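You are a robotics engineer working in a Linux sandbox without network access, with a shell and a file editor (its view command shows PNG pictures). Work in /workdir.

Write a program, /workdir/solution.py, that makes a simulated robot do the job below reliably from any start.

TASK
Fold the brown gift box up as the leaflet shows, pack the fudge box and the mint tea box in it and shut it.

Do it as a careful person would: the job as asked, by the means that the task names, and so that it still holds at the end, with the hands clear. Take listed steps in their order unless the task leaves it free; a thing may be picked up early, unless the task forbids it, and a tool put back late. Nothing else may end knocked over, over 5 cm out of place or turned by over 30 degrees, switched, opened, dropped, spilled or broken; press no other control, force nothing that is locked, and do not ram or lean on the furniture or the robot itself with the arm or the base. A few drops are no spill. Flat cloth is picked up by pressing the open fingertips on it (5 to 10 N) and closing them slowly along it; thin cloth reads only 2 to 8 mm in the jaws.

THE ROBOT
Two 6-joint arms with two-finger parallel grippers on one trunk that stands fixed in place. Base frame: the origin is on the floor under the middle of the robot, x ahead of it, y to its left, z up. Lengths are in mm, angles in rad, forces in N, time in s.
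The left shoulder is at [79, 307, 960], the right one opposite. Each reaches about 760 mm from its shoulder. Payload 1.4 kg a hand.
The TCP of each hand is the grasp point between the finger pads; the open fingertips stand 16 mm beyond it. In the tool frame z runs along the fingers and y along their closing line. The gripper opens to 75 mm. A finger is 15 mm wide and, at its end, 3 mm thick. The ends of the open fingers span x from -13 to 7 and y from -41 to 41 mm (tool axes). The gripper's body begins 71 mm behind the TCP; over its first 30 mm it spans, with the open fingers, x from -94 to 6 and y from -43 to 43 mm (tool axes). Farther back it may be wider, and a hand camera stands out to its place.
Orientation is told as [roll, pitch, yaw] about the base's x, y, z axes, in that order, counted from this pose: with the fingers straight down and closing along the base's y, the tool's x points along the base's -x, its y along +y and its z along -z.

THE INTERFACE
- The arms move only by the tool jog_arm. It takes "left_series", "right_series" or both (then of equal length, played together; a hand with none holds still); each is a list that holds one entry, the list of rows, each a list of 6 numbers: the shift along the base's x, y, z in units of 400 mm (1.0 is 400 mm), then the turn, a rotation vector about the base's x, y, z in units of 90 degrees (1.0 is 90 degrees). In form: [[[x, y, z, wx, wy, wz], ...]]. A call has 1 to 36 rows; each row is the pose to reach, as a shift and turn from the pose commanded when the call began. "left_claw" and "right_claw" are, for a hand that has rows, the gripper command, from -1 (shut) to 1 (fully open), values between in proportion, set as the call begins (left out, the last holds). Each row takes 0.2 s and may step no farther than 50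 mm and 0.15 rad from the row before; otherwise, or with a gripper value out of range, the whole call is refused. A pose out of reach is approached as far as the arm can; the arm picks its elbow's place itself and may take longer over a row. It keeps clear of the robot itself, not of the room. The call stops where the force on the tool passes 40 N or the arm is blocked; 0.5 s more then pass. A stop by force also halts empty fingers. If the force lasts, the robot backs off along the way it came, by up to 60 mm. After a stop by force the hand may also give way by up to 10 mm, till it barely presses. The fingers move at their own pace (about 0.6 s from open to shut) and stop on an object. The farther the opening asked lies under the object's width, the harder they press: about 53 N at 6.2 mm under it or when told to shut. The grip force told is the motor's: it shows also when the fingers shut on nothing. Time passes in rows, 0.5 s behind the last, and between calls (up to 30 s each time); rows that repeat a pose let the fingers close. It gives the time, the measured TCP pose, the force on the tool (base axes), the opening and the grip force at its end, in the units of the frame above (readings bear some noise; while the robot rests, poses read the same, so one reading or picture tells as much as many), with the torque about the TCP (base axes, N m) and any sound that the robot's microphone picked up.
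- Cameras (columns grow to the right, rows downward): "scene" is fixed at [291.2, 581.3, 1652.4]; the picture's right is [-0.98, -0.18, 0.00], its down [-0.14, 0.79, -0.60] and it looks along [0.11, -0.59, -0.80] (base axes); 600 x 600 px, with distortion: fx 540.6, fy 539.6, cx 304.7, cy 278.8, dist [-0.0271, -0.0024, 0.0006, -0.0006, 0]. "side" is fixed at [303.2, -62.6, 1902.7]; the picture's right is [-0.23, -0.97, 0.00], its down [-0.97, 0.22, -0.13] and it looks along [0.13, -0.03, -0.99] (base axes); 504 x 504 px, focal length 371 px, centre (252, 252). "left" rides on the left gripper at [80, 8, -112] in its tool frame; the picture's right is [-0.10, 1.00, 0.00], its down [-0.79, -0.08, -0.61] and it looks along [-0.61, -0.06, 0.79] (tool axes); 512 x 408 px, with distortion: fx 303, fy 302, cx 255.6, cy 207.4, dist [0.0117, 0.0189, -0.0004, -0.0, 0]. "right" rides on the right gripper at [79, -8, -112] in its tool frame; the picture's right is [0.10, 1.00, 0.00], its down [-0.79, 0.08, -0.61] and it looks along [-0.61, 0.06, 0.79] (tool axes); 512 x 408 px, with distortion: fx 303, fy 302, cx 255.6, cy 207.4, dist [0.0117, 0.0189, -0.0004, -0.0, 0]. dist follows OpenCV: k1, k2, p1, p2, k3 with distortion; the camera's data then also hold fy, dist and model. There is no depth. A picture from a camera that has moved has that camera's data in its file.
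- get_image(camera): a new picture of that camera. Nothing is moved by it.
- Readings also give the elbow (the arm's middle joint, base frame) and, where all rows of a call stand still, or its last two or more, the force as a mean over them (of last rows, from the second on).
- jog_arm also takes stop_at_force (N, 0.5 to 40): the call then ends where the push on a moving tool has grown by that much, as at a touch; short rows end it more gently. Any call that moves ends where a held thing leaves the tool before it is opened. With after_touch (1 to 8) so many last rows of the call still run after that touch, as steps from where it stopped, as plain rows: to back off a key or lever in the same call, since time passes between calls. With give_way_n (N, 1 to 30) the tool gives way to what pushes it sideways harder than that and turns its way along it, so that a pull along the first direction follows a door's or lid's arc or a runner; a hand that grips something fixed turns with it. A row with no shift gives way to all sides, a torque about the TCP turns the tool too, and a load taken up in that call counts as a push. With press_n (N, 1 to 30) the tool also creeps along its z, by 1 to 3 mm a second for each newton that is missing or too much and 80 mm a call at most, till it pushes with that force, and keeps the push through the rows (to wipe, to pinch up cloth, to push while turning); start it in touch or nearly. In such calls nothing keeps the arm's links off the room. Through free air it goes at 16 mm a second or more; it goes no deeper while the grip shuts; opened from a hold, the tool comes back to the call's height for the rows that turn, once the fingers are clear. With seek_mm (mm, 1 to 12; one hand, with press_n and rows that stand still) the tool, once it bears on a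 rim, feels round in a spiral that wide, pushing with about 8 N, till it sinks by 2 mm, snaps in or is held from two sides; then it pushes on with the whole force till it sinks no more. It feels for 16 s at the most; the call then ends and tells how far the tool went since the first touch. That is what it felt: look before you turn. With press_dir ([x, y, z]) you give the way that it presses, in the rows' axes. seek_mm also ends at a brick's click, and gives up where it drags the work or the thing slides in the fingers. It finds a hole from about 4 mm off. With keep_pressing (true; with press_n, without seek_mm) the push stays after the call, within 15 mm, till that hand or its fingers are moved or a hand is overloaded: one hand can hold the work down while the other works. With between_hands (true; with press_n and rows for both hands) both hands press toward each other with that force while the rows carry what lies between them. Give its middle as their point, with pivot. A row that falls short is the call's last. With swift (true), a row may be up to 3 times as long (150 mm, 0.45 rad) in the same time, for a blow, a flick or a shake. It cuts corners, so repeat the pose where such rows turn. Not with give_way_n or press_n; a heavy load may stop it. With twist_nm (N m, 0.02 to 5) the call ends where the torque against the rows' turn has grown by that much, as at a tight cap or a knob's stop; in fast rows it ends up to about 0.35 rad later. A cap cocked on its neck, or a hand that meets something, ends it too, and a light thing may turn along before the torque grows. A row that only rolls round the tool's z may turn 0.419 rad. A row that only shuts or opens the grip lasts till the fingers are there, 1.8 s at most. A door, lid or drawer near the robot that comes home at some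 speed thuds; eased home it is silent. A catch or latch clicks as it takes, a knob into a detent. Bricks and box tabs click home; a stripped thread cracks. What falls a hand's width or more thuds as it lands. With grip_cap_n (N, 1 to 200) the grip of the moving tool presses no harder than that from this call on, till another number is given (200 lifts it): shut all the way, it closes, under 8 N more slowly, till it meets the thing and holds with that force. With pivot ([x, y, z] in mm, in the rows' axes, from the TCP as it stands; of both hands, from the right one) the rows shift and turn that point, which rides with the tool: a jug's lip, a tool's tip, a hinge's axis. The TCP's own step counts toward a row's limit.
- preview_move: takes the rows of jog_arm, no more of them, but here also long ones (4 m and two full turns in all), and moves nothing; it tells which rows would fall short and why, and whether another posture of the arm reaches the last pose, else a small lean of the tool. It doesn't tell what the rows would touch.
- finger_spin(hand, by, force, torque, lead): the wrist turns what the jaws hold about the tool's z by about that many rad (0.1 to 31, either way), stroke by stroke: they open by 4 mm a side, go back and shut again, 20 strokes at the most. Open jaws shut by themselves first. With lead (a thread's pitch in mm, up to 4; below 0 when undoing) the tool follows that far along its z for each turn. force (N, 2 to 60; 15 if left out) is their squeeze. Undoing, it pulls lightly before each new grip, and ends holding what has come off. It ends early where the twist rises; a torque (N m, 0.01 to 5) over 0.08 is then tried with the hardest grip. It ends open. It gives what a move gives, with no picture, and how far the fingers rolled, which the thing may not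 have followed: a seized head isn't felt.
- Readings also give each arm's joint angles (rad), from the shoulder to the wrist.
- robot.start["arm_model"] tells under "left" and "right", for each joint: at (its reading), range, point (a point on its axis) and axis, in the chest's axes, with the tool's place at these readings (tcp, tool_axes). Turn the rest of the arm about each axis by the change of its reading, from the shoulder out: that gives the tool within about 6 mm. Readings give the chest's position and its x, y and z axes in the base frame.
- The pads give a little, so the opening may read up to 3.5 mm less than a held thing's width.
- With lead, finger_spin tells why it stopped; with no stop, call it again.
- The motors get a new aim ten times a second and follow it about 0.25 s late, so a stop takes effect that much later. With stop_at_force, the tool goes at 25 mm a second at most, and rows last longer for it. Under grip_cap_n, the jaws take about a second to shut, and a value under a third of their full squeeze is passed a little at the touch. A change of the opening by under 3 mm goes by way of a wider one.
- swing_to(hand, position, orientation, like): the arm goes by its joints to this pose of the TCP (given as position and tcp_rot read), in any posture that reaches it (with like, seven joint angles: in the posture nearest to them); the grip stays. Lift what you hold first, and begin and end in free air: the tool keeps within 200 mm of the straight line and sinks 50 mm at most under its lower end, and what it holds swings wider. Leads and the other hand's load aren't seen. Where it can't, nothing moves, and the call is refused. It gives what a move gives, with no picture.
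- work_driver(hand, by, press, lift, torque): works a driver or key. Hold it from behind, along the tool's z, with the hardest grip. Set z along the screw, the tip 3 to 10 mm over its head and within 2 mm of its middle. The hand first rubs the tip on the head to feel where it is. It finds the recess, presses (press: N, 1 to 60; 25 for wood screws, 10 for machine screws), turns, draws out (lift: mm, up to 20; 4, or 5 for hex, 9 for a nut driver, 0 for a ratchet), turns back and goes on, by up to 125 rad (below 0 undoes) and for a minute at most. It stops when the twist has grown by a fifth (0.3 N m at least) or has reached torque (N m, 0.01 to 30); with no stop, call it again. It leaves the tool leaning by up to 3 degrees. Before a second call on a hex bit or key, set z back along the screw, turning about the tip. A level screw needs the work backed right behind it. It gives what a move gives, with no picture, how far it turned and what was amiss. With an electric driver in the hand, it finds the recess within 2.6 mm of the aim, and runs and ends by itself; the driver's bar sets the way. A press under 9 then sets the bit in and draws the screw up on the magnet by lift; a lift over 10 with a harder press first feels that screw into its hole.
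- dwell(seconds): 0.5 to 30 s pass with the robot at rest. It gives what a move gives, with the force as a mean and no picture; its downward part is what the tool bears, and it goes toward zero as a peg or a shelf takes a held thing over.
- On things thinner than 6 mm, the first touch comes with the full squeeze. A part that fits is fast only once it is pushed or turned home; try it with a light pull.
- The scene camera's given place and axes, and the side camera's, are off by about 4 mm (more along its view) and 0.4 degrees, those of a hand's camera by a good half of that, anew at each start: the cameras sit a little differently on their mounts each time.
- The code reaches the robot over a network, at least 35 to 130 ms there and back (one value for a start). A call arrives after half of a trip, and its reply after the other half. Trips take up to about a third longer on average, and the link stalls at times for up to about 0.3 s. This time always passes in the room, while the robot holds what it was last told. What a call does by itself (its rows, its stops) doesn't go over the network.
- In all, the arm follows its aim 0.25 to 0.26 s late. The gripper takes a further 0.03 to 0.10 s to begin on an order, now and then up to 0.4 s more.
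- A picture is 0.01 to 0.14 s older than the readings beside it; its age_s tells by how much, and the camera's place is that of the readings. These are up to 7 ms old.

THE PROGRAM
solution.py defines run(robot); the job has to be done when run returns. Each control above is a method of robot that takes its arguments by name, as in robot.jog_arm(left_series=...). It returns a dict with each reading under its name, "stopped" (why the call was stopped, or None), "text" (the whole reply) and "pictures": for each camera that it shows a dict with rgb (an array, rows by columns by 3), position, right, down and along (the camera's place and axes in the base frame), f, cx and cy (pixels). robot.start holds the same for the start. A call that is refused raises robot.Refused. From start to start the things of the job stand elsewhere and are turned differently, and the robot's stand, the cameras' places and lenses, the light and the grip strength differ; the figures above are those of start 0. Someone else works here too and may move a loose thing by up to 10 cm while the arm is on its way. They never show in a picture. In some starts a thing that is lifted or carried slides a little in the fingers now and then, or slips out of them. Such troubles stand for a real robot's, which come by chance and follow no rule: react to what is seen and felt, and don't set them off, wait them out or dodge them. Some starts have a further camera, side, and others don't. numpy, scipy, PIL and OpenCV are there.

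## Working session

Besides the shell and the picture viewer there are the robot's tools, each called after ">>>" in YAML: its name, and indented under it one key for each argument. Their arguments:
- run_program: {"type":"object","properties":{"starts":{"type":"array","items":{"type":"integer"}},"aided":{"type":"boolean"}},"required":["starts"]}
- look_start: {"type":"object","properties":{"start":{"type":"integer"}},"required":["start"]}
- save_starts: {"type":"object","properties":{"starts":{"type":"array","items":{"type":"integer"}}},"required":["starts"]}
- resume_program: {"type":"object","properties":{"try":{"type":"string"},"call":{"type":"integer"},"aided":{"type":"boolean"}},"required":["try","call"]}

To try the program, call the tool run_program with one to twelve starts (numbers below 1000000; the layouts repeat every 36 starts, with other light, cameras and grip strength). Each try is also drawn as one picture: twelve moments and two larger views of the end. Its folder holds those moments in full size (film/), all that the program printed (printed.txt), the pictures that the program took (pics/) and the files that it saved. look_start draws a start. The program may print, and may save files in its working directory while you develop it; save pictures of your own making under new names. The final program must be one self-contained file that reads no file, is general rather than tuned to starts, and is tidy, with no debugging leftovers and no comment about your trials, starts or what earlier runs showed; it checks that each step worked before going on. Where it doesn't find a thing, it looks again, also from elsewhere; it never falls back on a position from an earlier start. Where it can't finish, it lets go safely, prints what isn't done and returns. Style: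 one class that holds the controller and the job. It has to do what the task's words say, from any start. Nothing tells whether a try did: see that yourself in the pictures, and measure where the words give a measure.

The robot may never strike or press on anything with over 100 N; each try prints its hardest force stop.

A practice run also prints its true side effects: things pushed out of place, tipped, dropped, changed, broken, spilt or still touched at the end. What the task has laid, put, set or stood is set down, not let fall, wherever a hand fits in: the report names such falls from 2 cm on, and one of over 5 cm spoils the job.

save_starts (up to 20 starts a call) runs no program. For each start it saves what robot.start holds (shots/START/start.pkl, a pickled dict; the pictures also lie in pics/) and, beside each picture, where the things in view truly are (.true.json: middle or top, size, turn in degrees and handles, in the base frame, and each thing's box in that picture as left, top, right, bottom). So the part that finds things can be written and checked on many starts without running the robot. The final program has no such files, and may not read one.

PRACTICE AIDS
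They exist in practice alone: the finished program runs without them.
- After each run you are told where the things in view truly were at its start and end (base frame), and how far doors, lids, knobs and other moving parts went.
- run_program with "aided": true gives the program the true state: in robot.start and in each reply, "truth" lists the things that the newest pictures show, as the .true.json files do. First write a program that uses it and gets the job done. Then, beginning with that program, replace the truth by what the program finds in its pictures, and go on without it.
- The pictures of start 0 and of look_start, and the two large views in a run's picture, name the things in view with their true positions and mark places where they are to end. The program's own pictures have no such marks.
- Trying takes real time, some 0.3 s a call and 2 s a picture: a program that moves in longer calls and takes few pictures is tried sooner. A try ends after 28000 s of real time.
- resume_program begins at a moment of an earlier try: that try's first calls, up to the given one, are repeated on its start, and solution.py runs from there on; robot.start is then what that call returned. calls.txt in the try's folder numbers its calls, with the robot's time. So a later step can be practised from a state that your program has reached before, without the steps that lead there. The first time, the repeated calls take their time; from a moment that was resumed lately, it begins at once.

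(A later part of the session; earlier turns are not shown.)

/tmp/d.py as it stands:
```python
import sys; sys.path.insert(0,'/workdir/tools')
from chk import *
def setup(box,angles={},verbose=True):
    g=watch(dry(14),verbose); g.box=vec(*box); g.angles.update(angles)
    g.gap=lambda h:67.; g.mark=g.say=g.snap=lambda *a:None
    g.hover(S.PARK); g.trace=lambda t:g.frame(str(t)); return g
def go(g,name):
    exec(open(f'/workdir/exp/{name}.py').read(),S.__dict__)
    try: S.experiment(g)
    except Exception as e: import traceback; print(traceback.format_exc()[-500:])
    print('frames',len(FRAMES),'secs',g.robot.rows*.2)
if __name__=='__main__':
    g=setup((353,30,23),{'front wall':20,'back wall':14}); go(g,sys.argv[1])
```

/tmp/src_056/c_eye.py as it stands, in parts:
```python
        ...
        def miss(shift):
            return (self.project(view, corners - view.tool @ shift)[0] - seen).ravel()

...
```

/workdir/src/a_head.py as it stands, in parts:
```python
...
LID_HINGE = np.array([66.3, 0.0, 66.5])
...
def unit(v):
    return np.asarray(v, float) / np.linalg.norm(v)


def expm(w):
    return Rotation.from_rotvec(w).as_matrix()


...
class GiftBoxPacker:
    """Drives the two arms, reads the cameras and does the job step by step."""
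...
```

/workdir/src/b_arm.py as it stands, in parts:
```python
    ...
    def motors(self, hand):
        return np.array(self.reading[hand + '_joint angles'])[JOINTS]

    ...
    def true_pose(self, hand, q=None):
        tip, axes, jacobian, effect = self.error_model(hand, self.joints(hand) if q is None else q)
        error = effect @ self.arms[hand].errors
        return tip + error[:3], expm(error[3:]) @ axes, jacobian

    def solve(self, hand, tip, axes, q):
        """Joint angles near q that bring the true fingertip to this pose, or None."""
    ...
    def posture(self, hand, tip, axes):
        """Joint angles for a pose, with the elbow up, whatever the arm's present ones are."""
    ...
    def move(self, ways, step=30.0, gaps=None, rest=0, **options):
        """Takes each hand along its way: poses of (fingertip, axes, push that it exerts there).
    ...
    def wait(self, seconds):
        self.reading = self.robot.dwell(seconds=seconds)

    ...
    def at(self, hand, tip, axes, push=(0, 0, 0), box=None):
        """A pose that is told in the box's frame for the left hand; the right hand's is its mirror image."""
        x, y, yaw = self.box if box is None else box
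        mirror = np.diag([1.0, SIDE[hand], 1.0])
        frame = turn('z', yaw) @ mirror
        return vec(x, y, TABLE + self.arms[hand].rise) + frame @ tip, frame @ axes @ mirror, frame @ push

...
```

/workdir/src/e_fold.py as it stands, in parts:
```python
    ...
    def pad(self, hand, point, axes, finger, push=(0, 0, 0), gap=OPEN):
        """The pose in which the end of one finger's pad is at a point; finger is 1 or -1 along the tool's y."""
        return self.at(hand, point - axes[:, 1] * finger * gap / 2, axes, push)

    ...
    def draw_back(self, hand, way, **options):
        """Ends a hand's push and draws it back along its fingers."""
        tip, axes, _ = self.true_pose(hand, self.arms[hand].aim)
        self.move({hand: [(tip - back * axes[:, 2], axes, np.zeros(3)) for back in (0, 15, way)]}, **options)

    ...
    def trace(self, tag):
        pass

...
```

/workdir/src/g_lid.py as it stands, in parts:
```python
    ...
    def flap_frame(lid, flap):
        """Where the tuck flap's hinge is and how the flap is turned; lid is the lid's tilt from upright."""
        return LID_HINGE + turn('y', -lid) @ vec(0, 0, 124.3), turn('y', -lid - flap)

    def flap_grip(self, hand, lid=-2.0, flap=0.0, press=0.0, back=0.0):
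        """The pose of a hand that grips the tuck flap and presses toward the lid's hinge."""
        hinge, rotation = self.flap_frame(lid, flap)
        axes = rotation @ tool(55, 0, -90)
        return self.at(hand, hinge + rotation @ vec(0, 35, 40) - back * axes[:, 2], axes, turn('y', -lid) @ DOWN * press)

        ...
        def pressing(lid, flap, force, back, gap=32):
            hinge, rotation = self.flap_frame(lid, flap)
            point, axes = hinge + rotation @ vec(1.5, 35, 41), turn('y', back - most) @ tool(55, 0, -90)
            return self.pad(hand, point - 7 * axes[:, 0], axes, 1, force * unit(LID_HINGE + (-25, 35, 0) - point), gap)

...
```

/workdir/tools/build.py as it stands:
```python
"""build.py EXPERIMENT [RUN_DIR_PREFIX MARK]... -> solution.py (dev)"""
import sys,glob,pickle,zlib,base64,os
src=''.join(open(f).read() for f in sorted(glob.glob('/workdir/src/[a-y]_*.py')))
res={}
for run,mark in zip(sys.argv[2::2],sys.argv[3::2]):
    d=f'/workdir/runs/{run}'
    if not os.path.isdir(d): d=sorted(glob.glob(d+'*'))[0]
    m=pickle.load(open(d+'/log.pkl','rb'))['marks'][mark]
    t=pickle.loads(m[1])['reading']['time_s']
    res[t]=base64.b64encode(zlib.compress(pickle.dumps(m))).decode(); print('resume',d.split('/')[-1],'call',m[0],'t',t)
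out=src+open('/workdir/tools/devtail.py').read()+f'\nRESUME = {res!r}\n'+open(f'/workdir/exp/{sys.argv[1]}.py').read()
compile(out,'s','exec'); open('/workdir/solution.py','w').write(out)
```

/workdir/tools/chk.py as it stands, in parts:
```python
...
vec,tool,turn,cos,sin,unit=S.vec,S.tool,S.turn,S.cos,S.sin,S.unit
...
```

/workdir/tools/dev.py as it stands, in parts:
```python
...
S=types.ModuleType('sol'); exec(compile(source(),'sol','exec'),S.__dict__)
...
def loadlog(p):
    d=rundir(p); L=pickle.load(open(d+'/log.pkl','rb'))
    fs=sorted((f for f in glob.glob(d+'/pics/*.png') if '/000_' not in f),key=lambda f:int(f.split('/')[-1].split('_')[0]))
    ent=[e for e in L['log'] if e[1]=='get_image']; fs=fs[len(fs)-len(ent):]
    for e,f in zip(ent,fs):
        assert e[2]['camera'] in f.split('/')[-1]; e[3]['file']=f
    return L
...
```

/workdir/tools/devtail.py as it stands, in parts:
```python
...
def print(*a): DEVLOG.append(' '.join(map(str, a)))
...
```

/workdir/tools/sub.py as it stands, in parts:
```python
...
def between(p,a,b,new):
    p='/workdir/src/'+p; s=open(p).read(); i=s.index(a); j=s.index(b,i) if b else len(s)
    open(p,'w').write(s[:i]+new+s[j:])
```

```bash
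cd /workdir && cut -c1-150 runs/066_start14/dev.txt | sed 's/\[ */[/g; s/  */ /g' | tail -n +3
```

```text
#434 flap bent 80 L[6 35 198] e[0 0 2] a0 F[-1 2 6] g2.0 | bawa=88 li=13 tufl=69 box[395, -2, 741]-2/0
#435 flap a L[0 34 196] e[3 3 6] a2 F[1 0 1] g12.6 | bawa=89 li=13 tufl=64 box[395, -2, 741]-2/0
#436 flap b L[5 34 192] e[11 3 20] a5 F[-2 1 3] g33.1 | bawa=89 li=9 tufl=58 box[395, -2, 741]-2/0
#437 flap c L[21 29 190] e[16 -2 28] a7 F[-1 0 6] g33.1 | bawa=89 li=7 tufl=56 box[395, -2, 741]-2/0
#442 creased L[-28 96 218] e[2 -1 7] a2 F[2 -1 1] g49.4 | bawa=91 tufl=34 box[395, -2, 741]-2/0
#447 EST 0.39 [387.9 3.1 -1.6] d[-11.7 2.4 0. ] | bawa=91 tufl=34 box[395, -2, 741]-2/0
#447 SHOWS tuck flap 0.97 true 33.8
== 17 call 447 t=744 bawa=91 tufl=34 box[395, -2, 741]-2/0
 shut the lid f[403, 42, 753]-2/0 m[405, -41, 753]177/0
#452 EST 0.38 [396.7 2.3 -2. ] d[8.7 -0.8 -0.3] | bawa=91 tufl=34 box[395, -2, 741]-2/0
#454 (0, 65, 39) 58 0.1 L[63 15 224] e[3 -3 6] a1 F[3 -1 2] g57.3 | bawa=91 li=4 tufl=36 box[395, -2, 741]-2/0
#455 (4, 90, 35) 58 0.0 L[56 16 202] e[5 -2 7] a2 F[-2 1 1] g57.3 | bawa=91 li=13 tufl=37 box[395, -2, 741]-2/0
#456 (3, 113, 37) 58 0.1 L[62 21 168] e[7 4 -8] a1 F[-3 1 0] g57.5 | bawa=91 li=6 tufl=33 box[379, 0, 742]2/0
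#457 (12, 118, 43) 43 0.1 L[29 23 148] e[0 5 -14] a2 F[4 -1 1] g43.5 | bawa=91 li=4 tufl=33 box[350, -4, 741]7/0
#458 FAIL tuck_in<shut_lid L[43 68 205] e[7 1 -7] a1 F[0 1 -1] g43.5 R[-5 345 190] e[-1 1 0] a0 F[0 0 0] g0.0 | bawa=91 li=2 tufl=33 box[350,
Trouble in the step "shut the lid": the tuck flap slipped from the fingers.
#467 EST 0.33 [334. -0.6 6.4] d[-62.6 -2.8 8.4] | bawa=91 tufl=33 box[350, -3, 741]7/0
#471 held L[-65 46 36] e[0 1 1] a1 F[-2 0 10] g2.0 R[-21 343 190] e[-1 0 0] a0 F[0 0 0] g74.7 | bawa=91 tufl=33 box[400, -4, 741]1/0
#479 EST 0.35 [388.1 -0. 0.6] d[-11.9 -0. 0.6] | bawa=91 tufl=33 box[400, -4, 741]1/0
#481 (0, 65, 48) 58 0.0 L[54 16 230] e[3 -3 8] a2 F[2 -1 3] g57.8 | bawa=91 li=7 tufl=43 box[400, -4, 741]1/0
#482 (4, 90, 44) 58 0.1 L[49 17 198] e[6 -1 4] a2 F[-1 1 2] g57.8 | bawa=91 li=21 tufl=39 box[400, -4, 741]1/0
#483 (3, 113, 46) 58 0.1 L[60 20 170] e[13 2 -2] a3 F[-4 0 -1] g57.8 | bawa=91 li=16 tufl=33 box[385, -4, 741]2/0
#484 (12, 118, 43) 43 0.0 L[33 22 152] e[5 4 -10] a1 F[4 -2 2] g42.9 | bawa=91 li=15 tufl=33 box[360, -5, 741]5/0
#485 FAIL tuck_in<shut_lid L[43 67 211] e[6 1 -1] a2 F[0 1 -1] g43.0 R[-11 344 191] e[0 -1 1] a0 F[-1 -1 -1] g74.7 | bawa=91 li=8 tufl=33 box[
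Trouble in the step "shut the lid": the tuck flap slipped from the fingers.
#494 EST 0.24 [323.1 -2.1 5.4] d[-65. -2.1 4.8] | bawa=91 li=8 tufl=33 box[350, -5, 741]6/0
#498 EST 0.23 [322.5 -1.9 4.9] d[-65.7 -1.9 4.4] | bawa=91 li=8 tufl=33 box[350, -5, 741]6/0
#503 EST 0.28 [322.6 -2.3 4.7] d[-65.6 -2.3 4.2] | bawa=91 li=8 tufl=33 box[350, -5, 741]6/0
#506 FAIL check_card<hold_front_wall<place_box L[-38 9 65] e[27 -36 30] a10 F[0 0 7] g0.0 R[34 281 237] e[-1 0 -3] a1 F[-2 0 -1] g74.7 | bawa=
Trouble in the step "shut the lid": the left hand has no card between its fingers.
```

```bash
cd /workdir && python3 - <<'E'
import pickle,numpy as np,sys
np.set_printoptions(suppress=True,precision=1,linewidth=200)
for r in ('063','065','066'):
    L=pickle.load(open(f'runs/{r}_start14/log.pkl','rb'))
    for e in L['log']:
        if 434<=e[0]<=437:
            p=e[3]; print(r,e[0],np.degrees(p['left_joint angles'])[[0,1,3,4,5,6]],p['left_ft_force'],p['left_moment'],p['left_gripper_force'],[l for l in p['text'].split('\n') if 'allow' in l and 'left' in l][:1])
s=pickle.loads(L['end']); print(np.degrees(s['arms']['left'].limits).T)
print(L['log'][-30][3]['text'][:1500])
E
```

```text
063 434 [ 31.7  21.2 154.5 -76.   63.8 -86. ] [-0.4, 0.7, 5.6] [-0.13, -0.01, -0.24] 49.8 ["left joints allow a turn about the tool's z of: [0.524, -3.665]"]
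063 435 [ 32.3  23.8 154.5 -79.3  65.6 -86.1] [0.1, 0.6, 5.3] [-0.02, -0.02, -0.03] 1.8 ["left joints allow a turn about the tool's z of: [0.524, -3.491]"]
063 436 [ 32.3  29.  154.1 -83.6  65.7 -86.2] [-2.7, 0.7, 7.4] [-0.06, -0.12, 0.0] 3.6 ["left joints allow a turn about the tool's z of: [0.524, -3.665]"]
063 437 [ 31.3  31.3 152.2 -82.4  64.9 -86.2] [-1.7, 1.2, 6.7] [-0.09, -0.14, 0.04] 3.9 ["left joints allow a turn about the tool's z of: [0.524, -3.665]"]
065 434 [ 31.8  21.3 154.4 -75.8  64.3 -85.8] [-0.7, 1.1, 6.4] [-0.05, 0.01, -0.06] 49.8 ["left joints allow a turn about the tool's z of: [0.524, -3.665]"]
065 435 [ 33.6  22.3 156.6 -79.5  67.1 -85.7] [0.8, -0.2, 3.9] [0.02, 0.03, -0.06] 1.6 ["left joints allow a turn about the tool's z of: [0.524, -3.491]"]
065 436 [ 33.7  28.8 155.7 -85.7  67.3 -86.8] [-1.9, 2.0, 9.1] [0.02, 0.11, 0.0] 3.5 ["left joints allow a turn about the tool's z of: [0.524, -3.491]"]
066 434 [ 31.7  21.2 154.5 -75.9  64.1 -85.9] [-0.6, 1.7, 6.2] [-0.11, -0.01, -0.19] 49.8 ["left joints allow a turn about the tool's z of: [0.524, -3.665]"]
066 435 [ 33.   17.9 155.3 -71.6  66.1 -83.1] [1.1, -0.4, 1.2] [0.02, -0.08, -0.07] 1.8 ["left joints allow a turn about the tool's z of: [0.524, -3.491]"]
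066 436 [ 31.5  11.  151.  -53.8  64.  -75.9] [-1.7, 0.9, 3.2] [-0.06, -0.17, 0.04] 2.4 ["left joints allow a turn about the tool's z of: [0.698, -3.491]"]
066 437 [ 29.6  11.4 144.4 -43.8  60.7 -72.7] [-1.4, 0.5, 6.1] [0.01, -0.17, 0.03] 3.4 ["left joints allow a turn about the tool's z of: [0.698, -3.316]"]
[[-148.  -88.    2.  -88.    2. -118.]
 [ 173.  118.  175.   88.  178.  118.]]
time_s: 794.3
left_position: [436.5, 78.5, 957.6]
left_tcp_rot: [-0.239, -0.75, -1.399]
left_ft_force: [0.0, 0.8, -1.2]
left_moment: [0.0, -0.02, 0.01]
left_finger_gap: 43.0
left_gripper_force: 0.0
left_joint angles: [0.33, 0.565, 0.0, 1.262, 1.161, 0.801, -1.103]
left_elbow: [214.7, 247.6, 1183.8]
right_position: [382.9, -347.9, 944.0]
right_tcp_rot: [-0.073, -0.23, 1.382]
right_ft_force: [-1.5, 1.4, -0.6]
right_moment: [-0.04, -0.01, -0.04]
right_finger_gap: 74.7
right_gripper_force: 0.1
right_joint angles: [-0.129, 0.143, 0.0, 1.796, 1.114, 1.346, -1.492]
right_elbow: [117.3, -304.4, 1219.9]
left joints allow a turn about the tool's z of: [0.873, -3.316]
right joints allow a turn about the tool's z of: [3.665, -0.524]
chest position: [-0.1, 0.2, 960.0]
chest axes: [[1.0, 0.0, 0.0], [0.0, 1.0, 0.0], [0.0, 0.0, 1.0]]
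head pan, tilt: [-0.065, 1.213]
```

```bash
cd /workdir && cat /tmp/d3.py | head -40; cat > /tmp/k1.py <<'E'
import sys,pickle; sys.path.insert(0,'/workdir/tools')
from chk import *
L=loadlog('066_start14'); g=S.GiftBoxPacker.__new__(S.GiftBoxPacker); g.__dict__.update(pickle.loads(L['end']))
tool,turn=S.tool,S.turn
for x in (400,440):
  for y in (-40,0,40):
    for yaw in (0,-20,-35):
        g.box=vec(x,y,yaw); q=None; out=[]
        for total in range(0,131,10):
            p=g.flap_grip('left',0.08*total,0.92*total)
            q=g.posture('left',*p[:2]) if q is None else g.solve('left',*p[:2],q)
            if q is None: break
            if total in (0,80,120): out.append(np.degrees(q).round().astype(int).tolist())
        print(x,y,yaw,total,*out)
E
python3 /tmp/k1.py
```

```text
import sys; sys.path.insert(0,'/tmp')
from d import *
S.Dev=types.SimpleNamespace()
def restore(run,mark,verbose=True):
    st=pickle.loads(pickle.load(open(rundir(run)+'/log.pkl','rb'))['marks'][mark][1])
    g=dry(14); rd=g.reading; g.__dict__.update(st); g.reading={**rd,**g.reading}; g=watch(g,verbose)
    g.mark=g.say=g.snap=lambda *a:None; g.trace=lambda t:g.frame(str(t)); g.renew_command=lambda:None
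    return g
if __name__=='__main__':
    g=restore(sys.argv[2],sys.argv[3])
    T={'fudge box':vec(209,333,-4),'mint tea box':vec(247,-374,-35)}
    g.find_item=lambda n:g.items.update({n:T[n]}); g.look=lambda n:None; g.fit_item=lambda n,v,c,x,s:(x,1.); g.check_grip=lambda *a:None
    g.robot.truth={n:dict(centre=0,yaw=0,tilt=0) for n in T}
    def li(h,n): g.move({h: g.at(h, (-10, 25, 135), tool(5, 10, -90))}); return np.zeros((2,3))
    g.look_inside=li
    go(g,sys.argv[1])
    if len(sys.argv)>4: render(views=((-70,20),),w=320,cols=4)
400 -40 0 90 [24, 35, 70, 48, 41, -54] [39, 24, 148, -73, 73, -85]
400 -40 -20 0
400 -40 -35 0
400 0 0 90 [19, 33, 73, 53, 39, -60] [32, 22, 153, -76, 66, -86]
400 0 -20 0
400 0 -35 0
400 40 0 90 [14, 32, 74, 59, 37, -68] [24, 19, 158, -77, 59, -87]
400 40 -20 0
400 40 -35 0
440 -40 0 100 [22, 47, 50, 58, 40, -56] [34, 28, 140, -69, 69, -85]
440 -40 -20 0
440 -40 -35 0
440 0 0 90 [17, 44, 54, 62, 38, -63] [28, 25, 145, -71, 62, -86]
440 0 -20 0
440 0 -35 0
440 40 0 90 [13, 43, 55, 67, 36, -70] [21, 23, 149, -72, 55, -87]
440 40 -20 0
440 40 -35 0
```

```bash
cd /workdir && cat > /tmp/k1.py <<'E'
import sys,pickle; sys.path.insert(0,'/workdir/tools')
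from chk import *
L=loadlog('066_start14'); g=S.GiftBoxPacker.__new__(S.GiftBoxPacker); g.__dict__.update(pickle.loads(L['end']))
tool,turn=S.tool,S.turn
def pose(total,out,v,r):
    hinge, rotation = g.flap_frame(0.08*total, 0.92*total)
    return g.at('left', hinge + rotation @ vec(0, v, r), rotation @ tool(out, 0, -90))
for out,v,r in ((55,35,42),(68,20,46)):
 for x in (380,420):
  for y in (-40,20):
    for yaw in (0,-15,-30):
        g.box=vec(x,y,yaw); q0=g.posture('left',*pose(60,out,v,r)[:2]); ends=[]
        for d in (-4,4):
            q=q0; t=60; last=None
            while q is not None and -10<t<140 and abs(q[3])<np.radians(82) and q[4]>np.radians(15):
                last=(t,np.degrees(q).round().astype(int).tolist()); t+=d; q=g.solve('left',*pose(t,out,v,r)[:2],q)
            ends.append(last)
        print(out,x,y,yaw,*ends)
E
python3 /tmp/k1.py
```

```text
55 380 -40 0 (-8, [23, 39, 63, 57, 38, -52]) (80, [42, 22, 152, -75, 76, -85])
55 380 -40 -15 (0, [25, 50, 42, 77, 36, -74]) (84, [32, 28, 148, -79, 51, -89])
55 380 -40 -30 (16, [26, 47, 48, 77, 34, -97]) (88, [25, 36, 138, -79, 30, -92])
55 380 20 0 (-8, [16, 36, 67, 65, 35, -63]) (80, [31, 18, 160, -79, 65, -86])
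55 380 20 -15 (4, [19, 40, 60, 75, 35, -85]) (84, [21, 26, 154, -81, 41, -91])
55 380 20 -30 (20, [19, 39, 64, 76, 32, -110]) (88, [15, 34, 144, -80, 20, -93])
55 420 -40 0 (-8, [21, 53, 38, 70, 37, -55]) (84, [37, 30, 145, -78, 71, -88])
55 420 -40 -15 (8, [24, 51, 41, 71, 36, -77]) (88, [28, 36, 139, -80, 48, -91])
55 420 -40 -30 (24, [24, 49, 48, 70, 32, -101]) (92, [22, 44, 129, -81, 27, -91])
55 420 20 0 (-8, [15, 49, 44, 77, 35, -66]) (80, [27, 22, 152, -74, 61, -86])
55 420 20 -15 (8, [17, 47, 47, 78, 35, -88]) (84, [18, 29, 145, -75, 38, -91])
55 420 20 -30 (24, [17, 46, 53, 79, 31, -114]) (88, [13, 37, 134, -74, 18, -94])
68 380 -40 0 (-8, [22, 33, 81, 30, 28, -40]) (80, [36, 26, 149, -77, 57, -85])
68 380 -40 -15 (-8, [23, 59, 33, 79, 22, -69]) (84, [28, 32, 142, -76, 35, -89])
68 380 -40 -30 (20, [25, 48, 55, 74, 20, -105]) (80, [23, 32, 130, -54, 15, -96])
68 380 20 0 (-8, [15, 31, 82, 44, 24, -54]) (80, [25, 22, 156, -80, 47, -86])
68 380 20 -15 (0, [17, 45, 57, 77, 21, -87]) (84, [18, 29, 148, -78, 24, -91])
68 380 20 -30 None None
68 420 -40 0 (-8, [20, 43, 64, 39, 27, -43]) (84, [32, 32, 141, -78, 54, -88])
68 420 -40 -15 (4, [22, 55, 41, 67, 23, -74]) (88, [25, 38, 133, -77, 32, -91])
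68 420 -40 -30 None None
68 420 20 0 (-8, [13, 42, 64, 53, 23, -57]) (84, [22, 30, 148, -81, 44, -88])
68 420 20 -15 (8, [16, 48, 52, 74, 21, -90]) (88, [16, 36, 138, -79, 22, -92])
68 420 20 -30 None None
```

```bash
cd /workdir && cat > /tmp/k2.py <<'E'
import sys,pickle,copy; sys.path.insert(0,'/workdir/tools')
from chk import *
np.set_printoptions(suppress=True,precision=1,linewidth=200)
for run in sys.argv[1:]:
  L=loadlog(run); g=S.GiftBoxPacker.__new__(S.GiftBoxPacker); print(run)
  for e in L['log']:
    if e[1]=='get_image' and e[0]<430: g.__dict__.update(pickle.loads(e[4])); sent=g.arms['left'].sent; g.arms['left'].errors=g.arms['left'].errors*0
    if e[1]=='jog_arm' and 430<=e[0]<=442:
        row=np.array(e[2]['left_series'][0][-1]); sent=(sent[0]+400*row[:3],S.expm(row[3:]*np.pi/2)@sent[1])
        g.reading=e[3]; q=g.motors('left')
        g.arms['left'].limits=g.arms['left'].limits*[1,1]+[-1,1]
        qc=g.solve('left',sent[0]+16*sent[1][:,2],sent[1],q)
        tip,ax,J=g.true_pose('left',q)
        print(e[0],np.degrees(q),'cmd-q',np.degrees(qc-q),'dp',sent[0]-e[3]['left_position'],'F',e[3]['left_ft_force'],len(e[2]['left_series'][0]))
        if e[3]['stopped']: break
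E
python3 /tmp/k2.py 066_start14 063_start14 065_start14
```

```text
066_start14
430 [ 11.1  39.2  51.6  78.   36.1 -75.2] cmd-q [ 0.3  2.1 -2.4  5.  -1.8 -1.2] dp [-10.9  -3.8  -3.3] F [-2.2, -1.0, -0.2] 10
431 [ 18.6  38.3  64.8  60.5  36.7 -63.3] cmd-q [ 0.4 -0.6  0.2 -1.3  1.1  1.1] dp [ 2.2 -1.3  2.3] F [3.0, 0.6, 0.8] 5
432 [ 18.6  38.3  64.7  59.4  37.  -62.6] cmd-q [ 0.  -0.4 -0.7  0.5  0.3 -0.2] dp [1.1 0.1 6.6] F [-0.3, -1.3, 1.1] 4
433 [ 18.5  38.5  64.7  59.9  37.7 -62.9] cmd-q [ 0.2  3.1  1.7  4.2  7.3 -0.8] dp [-13.7  22.4 -47.2] F [-3.1, -0.9, 7.8] 3
434 [ 31.7  21.2 154.5 -75.9  64.1 -85.9] cmd-q [0.1 2.1 1.3 6.6 1.2 0.7] dp [-12.   12.1 -49.7] F [-0.6, 1.7, 6.2] 19
435 [ 33.   17.9 155.3 -71.6  66.1 -83.1] cmd-q [0.3 0.1 0.8 6.  0.4 1.4] dp [-10.4   5.4 -29.8] F [1.1, -0.4, 1.2] 2
436 [ 31.5  11.  151.  -53.8  64.  -75.9] cmd-q [-0.1  0.8  0.4  8.  -0.9  2.2] dp [-17.3   8.  -39.9] F [-1.7, 0.9, 3.2] 4
437 [ 29.6  11.4 144.4 -43.8  60.7 -72.7] cmd-q [-0.3  2.3  1.3  9.4 -0.9  2.3] dp [-28.7  15.3 -58.6] F [-1.4, 0.5, 6.1] 4
439 [ 31.   13.3 149.7 -55.7  62.5 -79.5] cmd-q [ 0.1  1.1  0.7 -0.8  0.6 -1.1] dp [-1.8  2.6 -8.6] F [0.8, -0.5, 1.8] 5
440 [ 31.   13.4 149.7 -56.5  62.7 -79.9] cmd-q [ 0.1  0.4 -1.1  0.3  0.2 -0.6] dp [ 4.2 -2.4  3.1] F [-1.0, 0.4, 0.6] 1
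441 [ 31.   13.2 149.6 -56.4  62.6 -80. ] cmd-q [ 0.  -0.7 -0.6  1.3 -0.6 -0.1] dp [-0.1 -2.4  3.7] F [0.0, -0.4, -2.0] 2
442 [ 21.7  -6.2 162.7 -49.5  54.4 -82.6] cmd-q [-1.1 -0.8  0.8  2.1 -2.1 -0.9] dp [-6.8  3.7 -7.7] F [1.7, -1.5, 0.6] 4
063_start14
430 [ 11.2  38.8  52.1  77.7  36.3 -75.1] cmd-q [ 0.2  2.5 -2.8  5.3 -2.  -1.3] dp [-10.6  -3.5  -3.8] F [-2.4, -0.2, -1.8] 10
431 [ 18.7  38.2  64.8  60.7  36.8 -63.4] cmd-q [ 0.3 -0.5  0.2 -1.4  1.1  1.2] dp [ 2.9 -1.   1.9] F [2.7, 0.6, 0.7] 5
432 [ 18.6  38.2  64.8  59.4  37.1 -62.6] cmd-q [ 0.  -0.4 -0.8  0.5  0.2 -0.2] dp [0.8 0.1 5.9] F [0.4, -1.5, 1.1] 4
433 [ 18.5  38.4  64.7  59.9  37.7 -62.9] cmd-q [ 0.2  3.2  1.7  4.2  7.3 -0.8] dp [-14.   22.7 -48.1] F [-1.8, -1.7, 7.2] 3
434 [ 31.7  21.2 154.5 -76.   63.8 -86. ] cmd-q [0.1 2.1 1.3 6.6 1.5 0.8] dp [-12.1  12.4 -49.8] F [-0.4, 0.7, 5.6] 19
435 [ 32.3  23.8 154.5 -79.3  65.6 -86.1] cmd-q [0.4 2.2 1.  7.2 1.1 1.2] dp [-13.3   9.2 -51.3] F [0.1, 0.6, 5.3] 2
436 [ 32.3  29.  154.1 -83.6  65.7 -86.2] cmd-q [0.2 2.7 0.8 9.6 0.4 1.8] dp [-18.3  11.3 -63.8] F [-2.7, 0.7, 7.4] 2
437 [ 31.3  31.3 152.2 -82.4  64.9 -86.2] cmd-q [-0.4  2.4  1.  10.8 -0.1  1.8] dp [-20.1  15.3 -66.3] F [-1.7, 1.2, 6.7] 3
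439 [ 31.2  26.8 152.1 -79.   64.5 -85.5] cmd-q [-1.2 -4.6 -2.7  5.5 -2.1 -0.3] dp [11.5 -3.5 26.6] F [-1.6, 0.5, 4.3] 4
065_start14
430 [ 11.2  38.7  52.3  77.5  36.3 -75. ] cmd-q [ 0.2  2.5 -2.8  5.3 -2.  -1.4] dp [-10.7  -3.7  -3.6] F [-2.7, -0.2, -2.0] 10
431 [ 18.8  38.4  64.5  60.7  37.  -63.2] cmd-q [ 0.2 -0.8  0.6 -1.5  0.9  1.1] dp [ 2.5 -0.3  2.7] F [3.8, 0.3, 1.0] 5
432 [ 18.5  38.5  64.6  59.6  37.3 -62.6] cmd-q [-0.2 -0.7 -0.5  0.3  0.1 -0.2] dp [1.8 1.9 7.7] F [-0.8, -0.7, -0.6] 4
433 [ 18.5  38.6  64.6  60.1  37.9 -63.1] cmd-q [-0.2  2.9  2.   3.9  7.  -0.6] dp [-12.6  24.3 -45.9] F [-1.8, -1.5, 7.5] 3
434 [ 31.8  21.3 154.4 -75.8  64.3 -85.8] cmd-q [-0.   2.   1.5  6.5  1.2  0.6] dp [-12.7  12.3 -49.5] F [-0.7, 1.1, 6.4] 19
435 [ 33.6  22.3 156.6 -79.5  67.1 -85.7] cmd-q [0.5 1.4 1.  3.8 0.6 0.4] dp [ -9.2   5.1 -30.8] F [0.8, -0.2, 3.9] 2
436 [ 33.7  28.8 155.7 -85.7  67.3 -86.8] cmd-q [ 0.2  2.5  0.7  4.4 -0.3  1.4] dp [-10.7   4.9 -40.1] F [-1.9, 2.0, 9.1] 2
```

```bash
cd /workdir
python3 - <<'E'
import sys; sys.path.insert(0,'tools'); from sub import *
between('g_lid.py',"        def pressing(lid, flap","        most = next(",'''        def pressing(flap, force, back=14, gap=30, lid=9):
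            hinge, rotation = self.flap_frame(lid, flap)
            point, axes = hinge + rotation @ vec(1.5, 35, 41), turn('y', back - most) @ tool(55, 0, -90)
            return self.pad(hand, point - 7 * axes[:, 0], axes, 1, force * unit(LID_HINGE + (-25, 35, 0) - point), gap)

''')
between('g_lid.py',"        self.move({hand: pressing(10, most - 6","        self.angles.update({'lid': 0, 'tuck flap': 66})",'''        force = 6.0
        self.move({hand: pressing(most - 6, force, 2, 12, 10)}, gaps={hand: 12}, rest=1)
        self.trace('flap a')
        for flap in (88, 102, 116, 116, 116):
            self.move({hand: pressing(flap, force, 8 if flap < 100 else 14)}, gaps={hand: 30}, step=6, rest=1)
            lag = self.miss(hand)[2]
            self.trace(f'flap {flap} {force:.1f}')
            if flap > 110 and lag < 5:
                break
            force += np.clip(lag / 8, -1, 1.5)
        self.wait(5)
        self.move({hand: [pressing(90, 1.5, 10, lid=5), pressing(70, 0, 6, lid=2)]}, step=10)
''')
between('e_fold.py',"    def astray(","    def draw_back(",'''    def miss(self, hand):
        """Where a fingertip is, from where it should be."""
        return self.true_pose(hand)[0] - self.true_pose(hand, self.arms[hand].aim)[0]

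    def astray(self, hand):
        return np.linalg.norm(self.miss(hand))

''')
E
python3 tools/build.py lid 047_start14 wings
```

```text
resume 047_start14 call 421 t 707.9
```

>>> resume_program:
  try: "047_start14"
  call: 421
  aided: true

```text
start 14: the program ran to its end; ended at 813 s after 77 calls; force stops 0; side effects: none; picture: runs/067_start14/film.png
truly, at the start (base frame, mm): brown gift box middle [305.0, -44.0, 741.0], turned -75.0 degrees; fudge box middle [209.0, 333.0, 750.0], turned -4.0 degrees; brown gift box inside top [309.0, -43.0, 743.0], turned -75.0 degrees; mint tea box middle [247.0, -374.0, 750.0], turned 145.0 degrees; brown gift box left outer wall middle [268.0, 87.0, 741.0], turned to 0.0 degrees (shut 90.0, open 0.0); brown gift box left back ear middle [362.0, 105.0, 741.0], turned to 0.0 degrees (shut 90.0, open 0.0); brown gift box left wall top middle [259.0, 122.0, 741.0], turned to 0.0 degrees (shut 90.0, open 0.0); brown gift box left inner wall middle [249.0, 156.0, 741.0], turned to 0.0 degrees (shut 90.0, open 0.0); brown gift box back wall middle [398.0, -18.0, 741.0], turned to -0.0 degrees (shut 90.0, open 0.0); brown gift box left front ear middle [179.0, 55.0, 741.0], turned to -0.0 degrees (shut 90.0, open 0.0); brown gift box left lid wing middle [459.0, 119.0, 741.0], turned to 0.0 degrees (shut 90.0, open 0.0); brown gift box right front ear middle [247.0, -193.0, 741.0], turned to -0.0 degrees (shut 90.0, open 0.0); brown gift box right outer wall middle [341.0, -175.0, 741.0], turned to 0.0 degrees (shut 90.0, open 0.0); brown gift box right wall top middle [351.0, -210.0, 741.0], turned to 0.0 degrees (shut 90.0, open 0.0); brown gift box front wall middle [212.0, -70.0, 741.0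], turned to 0.0 degrees (shut 90.0, open 0.0); brown gift box lid middle [489.0, 7.0, 741.0], turned to -0.0 degrees (shut 90.0, open 0.0)
truly, at the end (base frame, mm): brown gift box middle [306.0, 104.0, 741.0], turned -92.0 degrees; fudge box middle [313.0, 148.0, 753.0], turned -1.0 degrees; brown gift box inside top [310.0, 104.0, 743.0], turned -92.0 degrees; mint tea box middle [316.0, 64.0, 753.0], turned 178.0 degrees; brown gift box left lid wing middle [333.0, 197.0, 863.0], turned to 86.4 degrees (shut 90.0, open 0.0); brown gift box left wall top middle [309.0, 204.0, 807.0], turned to 81.2 degrees (shut 90.0, open 0.0); brown gift box left outer wall middle [309.0, 207.0, 774.0], turned to 89.6 degrees (shut 90.0, open 0.0); brown gift box left inner wall middle [308.0, 200.0, 776.0], turned to 98.1 degrees (shut 90.0, open 0.0); box leaflet middle [629.0, -363.0, 873.0], turned -96.0 degrees; brown gift box tuck flap middle [312.0, 104.0, 931.0], turned to 71.3 degrees (shut 90.0, open 0.0); brown gift box lid middle [355.0, 102.0, 867.0], turned to 11.8 degrees (shut 90.0, open 0.0); brown gift box right lid wing middle [328.0, 11.0, 863.0], turned to 89.8 degrees (shut 90.0, open 0.0); brown gift box right wall top middle [303.0, 4.0, 807.0], turned to 78.8 degrees (shut 90.0, open 0.0); brown gift box back wall middle [369.0, 102.0, 774.0], turned to 91.0 degrees (shut 90.0, open 0.0); brown gift box right outer wall middle [303.0, 0.0, 774.0], turned to 89.7 degrees (shut 90.0, open 0.0); brown gift box right inner wall middle [303.0, 7.0, 776.0], turned to 100.4 degrees (shut 90.0, open 0.0)
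truly, parts that move: brown gift box left outer wall turns from 90 (shut) to 0 (open) degrees: 0 at the start, 0 to 89.7 on the way, 89.6 at the end; brown gift box left back ear turns from 90 (shut) to 0 (open) degrees: 0 at the start, 0 to 0 on the way, 0 at the end; brown gift box left wall top turns from 90 (shut) to 0 (open) degrees: 0 at the start, 0 to 81.6 on the way, 81.2 at the end; brown gift box left inner wall turns from 90 (shut) to 0 (open) degrees: 0 at the start, 0 to 98.1 on the way, 98.1 at the end; brown gift box back wall turns from 90 (shut) to 0 (open) degrees: -0 at the start, -0 to 91.2 on the way, 91 at the end; brown gift box left front ear turns from 90 (shut) to 0 (open) degrees: -0 at the start, -0 to -0 on the way, -0 at the end; brown gift box left lid wing turns from 90 (shut) to 0 (open) degrees: 0 at the start, 0 to 87 on the way, 86.4 at the end; brown gift box right front ear turns from 90 (shut) to 0 (open) degrees: -0 at the start, -0 to -0 on the way, -0 at the end
[17 #462 tuck_in<shut_lid: the tuck flap slipped from the fingers] [17 #477 tuck_in<shut_lid: the tuck flap slipped from the fingers] [17 #493 tuck_in<shut_lid: the tuck flap slipped from the fingers] GAVE UP
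```

```bash
cd /workdir && cut -c1-150 runs/067_start14/dev.txt | sed 's/\[ */[/g; s/  */ /g' | tail -n +3
```

```text
#434 flap bent 80 L[7 34 198] e[1 -1 2] a1 F[0 1 6] g2.0 | bawa=88 li=12 tufl=70 box[394, -2, 741]-2/0
#435 flap a L[0 34 193] e[3 3 3] a1 F[1 0 4] g13.0 | bawa=88 li=15 tufl=69 box[394, -2, 741]-2/0
#436 flap 88 6.0 L[3 34 187] e[7 3 14] a4 F[-1 0 6] g30.0 | bawa=88 li=12 tufl=68 box[394, -2, 741]-2/0
#437 flap 102 7.5 L[5 34 179] e[9 3 15] a4 F[-2 0 6] g30.0 | bawa=88 li=10 tufl=90 box[394, -2, 741]-2/0
#438 flap 116 9.0 L[-18 52 90] e[-19 21 -66] a14 F[0 0 -1] g29.9 | bawa=88 tufl=62 box[395, -2, 741]-2/0
#443 creased L[-30 97 210] e[0 1 5] a1 F[1 -2 -1] g49.6 | bawa=88 tufl=58 box[395, -2, 741]-2/0
#448 EST 0.51 [395.9 2.1 -2.1] d[-3.4 1. -0.5] | bawa=88 tufl=58 box[395, -2, 741]-2/0
#448 SHOWS tuck flap 0.97 true 58.5
== 17 call 448 t=746 bawa=88 tufl=58 box[395, -2, 741]-2/0
 shut the lid f[403, 41, 753]-2/0 m[404, -42, 753]177/0
#453 EST 0.54 [395.9 2.1 -2.1] d[0.1 -0. -0. ] | bawa=88 tufl=58 box[395, -2, 741]-2/0
#455 (0, 65, 39) 58 0.1 L[60 18 220] e[1 0 2] a1 F[4 0 1] g57.7 | bawa=88 li=3 tufl=65 box[395, -2, 741]-2/0
#456 (4, 90, 35) 58 0.1 L[51 17 200] e[-1 -1 6] a1 F[-4 1 2] g57.7 | bawa=88 li=9 tufl=85 box[395, -2, 741]-2/0
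#457 (3, 113, 37) 58 0.4 L[52 17 174] e[-3 -1 -2] a1 F[-4 1 2] g57.8 | bawa=88 tufl=120 box[395, -2, 741]-2/0
#458 (12, 118, 43) 43 1.7 L[33 17 163] e[5 -1 1] a1 F[3 0 5] g43.1 | bawa=88 li=9 tufl=127 box[395, -2, 741]-2/0
#459 (24, 117, 43) 47 2.3 L[16 17 151] e[5 0 2] a1 F[4 -1 5] g46.3 | bawa=91 li=13 tufl=130 box[393, -2, 741]-2/0
#460 (40, 115, 44) 50 2.4 L[-5 16 132] e[5 -1 2] a1 F[3 -1 2] g47.8 | bawa=91 li=26 tufl=134 box[385, -3, 741]-1/0
#461 (54, 114, 44) 50 2.2 L[-16 16 116] e[6 -1 6] a2 F[1 0 5] g53.4 | bawa=91 li=35 tufl=128 box[383, -3, 741]-2/0
#462 FAIL tuck_in<shut_lid L[-46 67 154] e[-4 4 -5] a2 F[2 -2 -1] g50.9 R[-3 345 191] e[0 0 1] a0 F[-1 1 -1] g0.0 | bawa=91 li=6 tufl=123 box[346
Trouble in the step "shut the lid": the tuck flap slipped from the fingers.
#472 EST 0.31 [346.8 54.4 -1.2] d[-49.1 52.4 0.9] | bawa=91 li=13 tufl=72 box[344, 49, 741]-1/0
#474 (24.599999999999998, 65, 48) 58 0.1 L[-14 18 197] e[-2 0 -4] a1 F[1 0 1] g57.8 | bawa=91 li=13 tufl=72 box[344, 49, 741]-1/0
#475 (28.599999999999998, 90, 44) 58 0.3 L[0 18 180] e[8 0 8] a3 F[-2 2 3] g58.1 | bawa=91 li=13 tufl=72 box[344, 49, 742]-1/0
#476 (27.599999999999998, 113, 46) 58 1.2 L[42 16 182] e[37 -2 28] a10 F[-1 2 6] g58.0 | bawa=91 li=13 tufl=72 box[346, 49, 756]-1/13
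#477 FAIL tuck_in<shut_lid L[-2 62 210] e[8 -2 6] a2 F[-1 0 -2] g57.8 R[41 396 190] e[0 0 0] a0 F[0 -1 0] g75.2 | bawa=91 li=11 tufl=70 box[34
Trouble in the step "shut the lid": the tuck flap slipped from the fingers.
#487 EST 0.35 [345.9 55.5 -0.8] d[-0.9 1. 0.4] | bawa=91 li=11 tufl=70 box[344, 49, 741]-1/0
#489 (24.599999999999998, 65, 32) 58 0.1 L[4 17 202] e[0 0 1] a1 F[-1 0 2] g57.7 | bawa=91 li=18 tufl=82 box[344, 49, 741]-1/0
#490 (28.599999999999998, 90, 28) 58 0.2 L[5 16 179] e[-1 -2 -1] a1 F[-2 0 0] g57.7 | bawa=91 li=20 tufl=105 box[344, 49, 741]-1/0
#491 (27.599999999999998, 113, 30) 58 1.5 L[20 22 161] e[4 4 -6] a2 F[-2 -1 -1] g58.1 | bawa=91 li=13 tufl=109 box[356, 49, 741]-1/0
#492 (36.599999999999994, 118, 43) 43 48.3 L[16 15 157] e[24 -3 19] a6 F[0 2 6] g57.0 | bawa=91 li=16 tufl=111 box[357, 42, 742]-1/0
#493 FAIL tuck_in<shut_lid L[-22 65 182] e[1 3 -7] a2 F[-1 0 -3] g57.0 R[39 345 191] e[0 0 1] a0 F[0 0 -1] g75.2 | bawa=91 li=4 tufl=111 box[31
Trouble in the step "shut the lid": the tuck flap slipped from the fingers.
```

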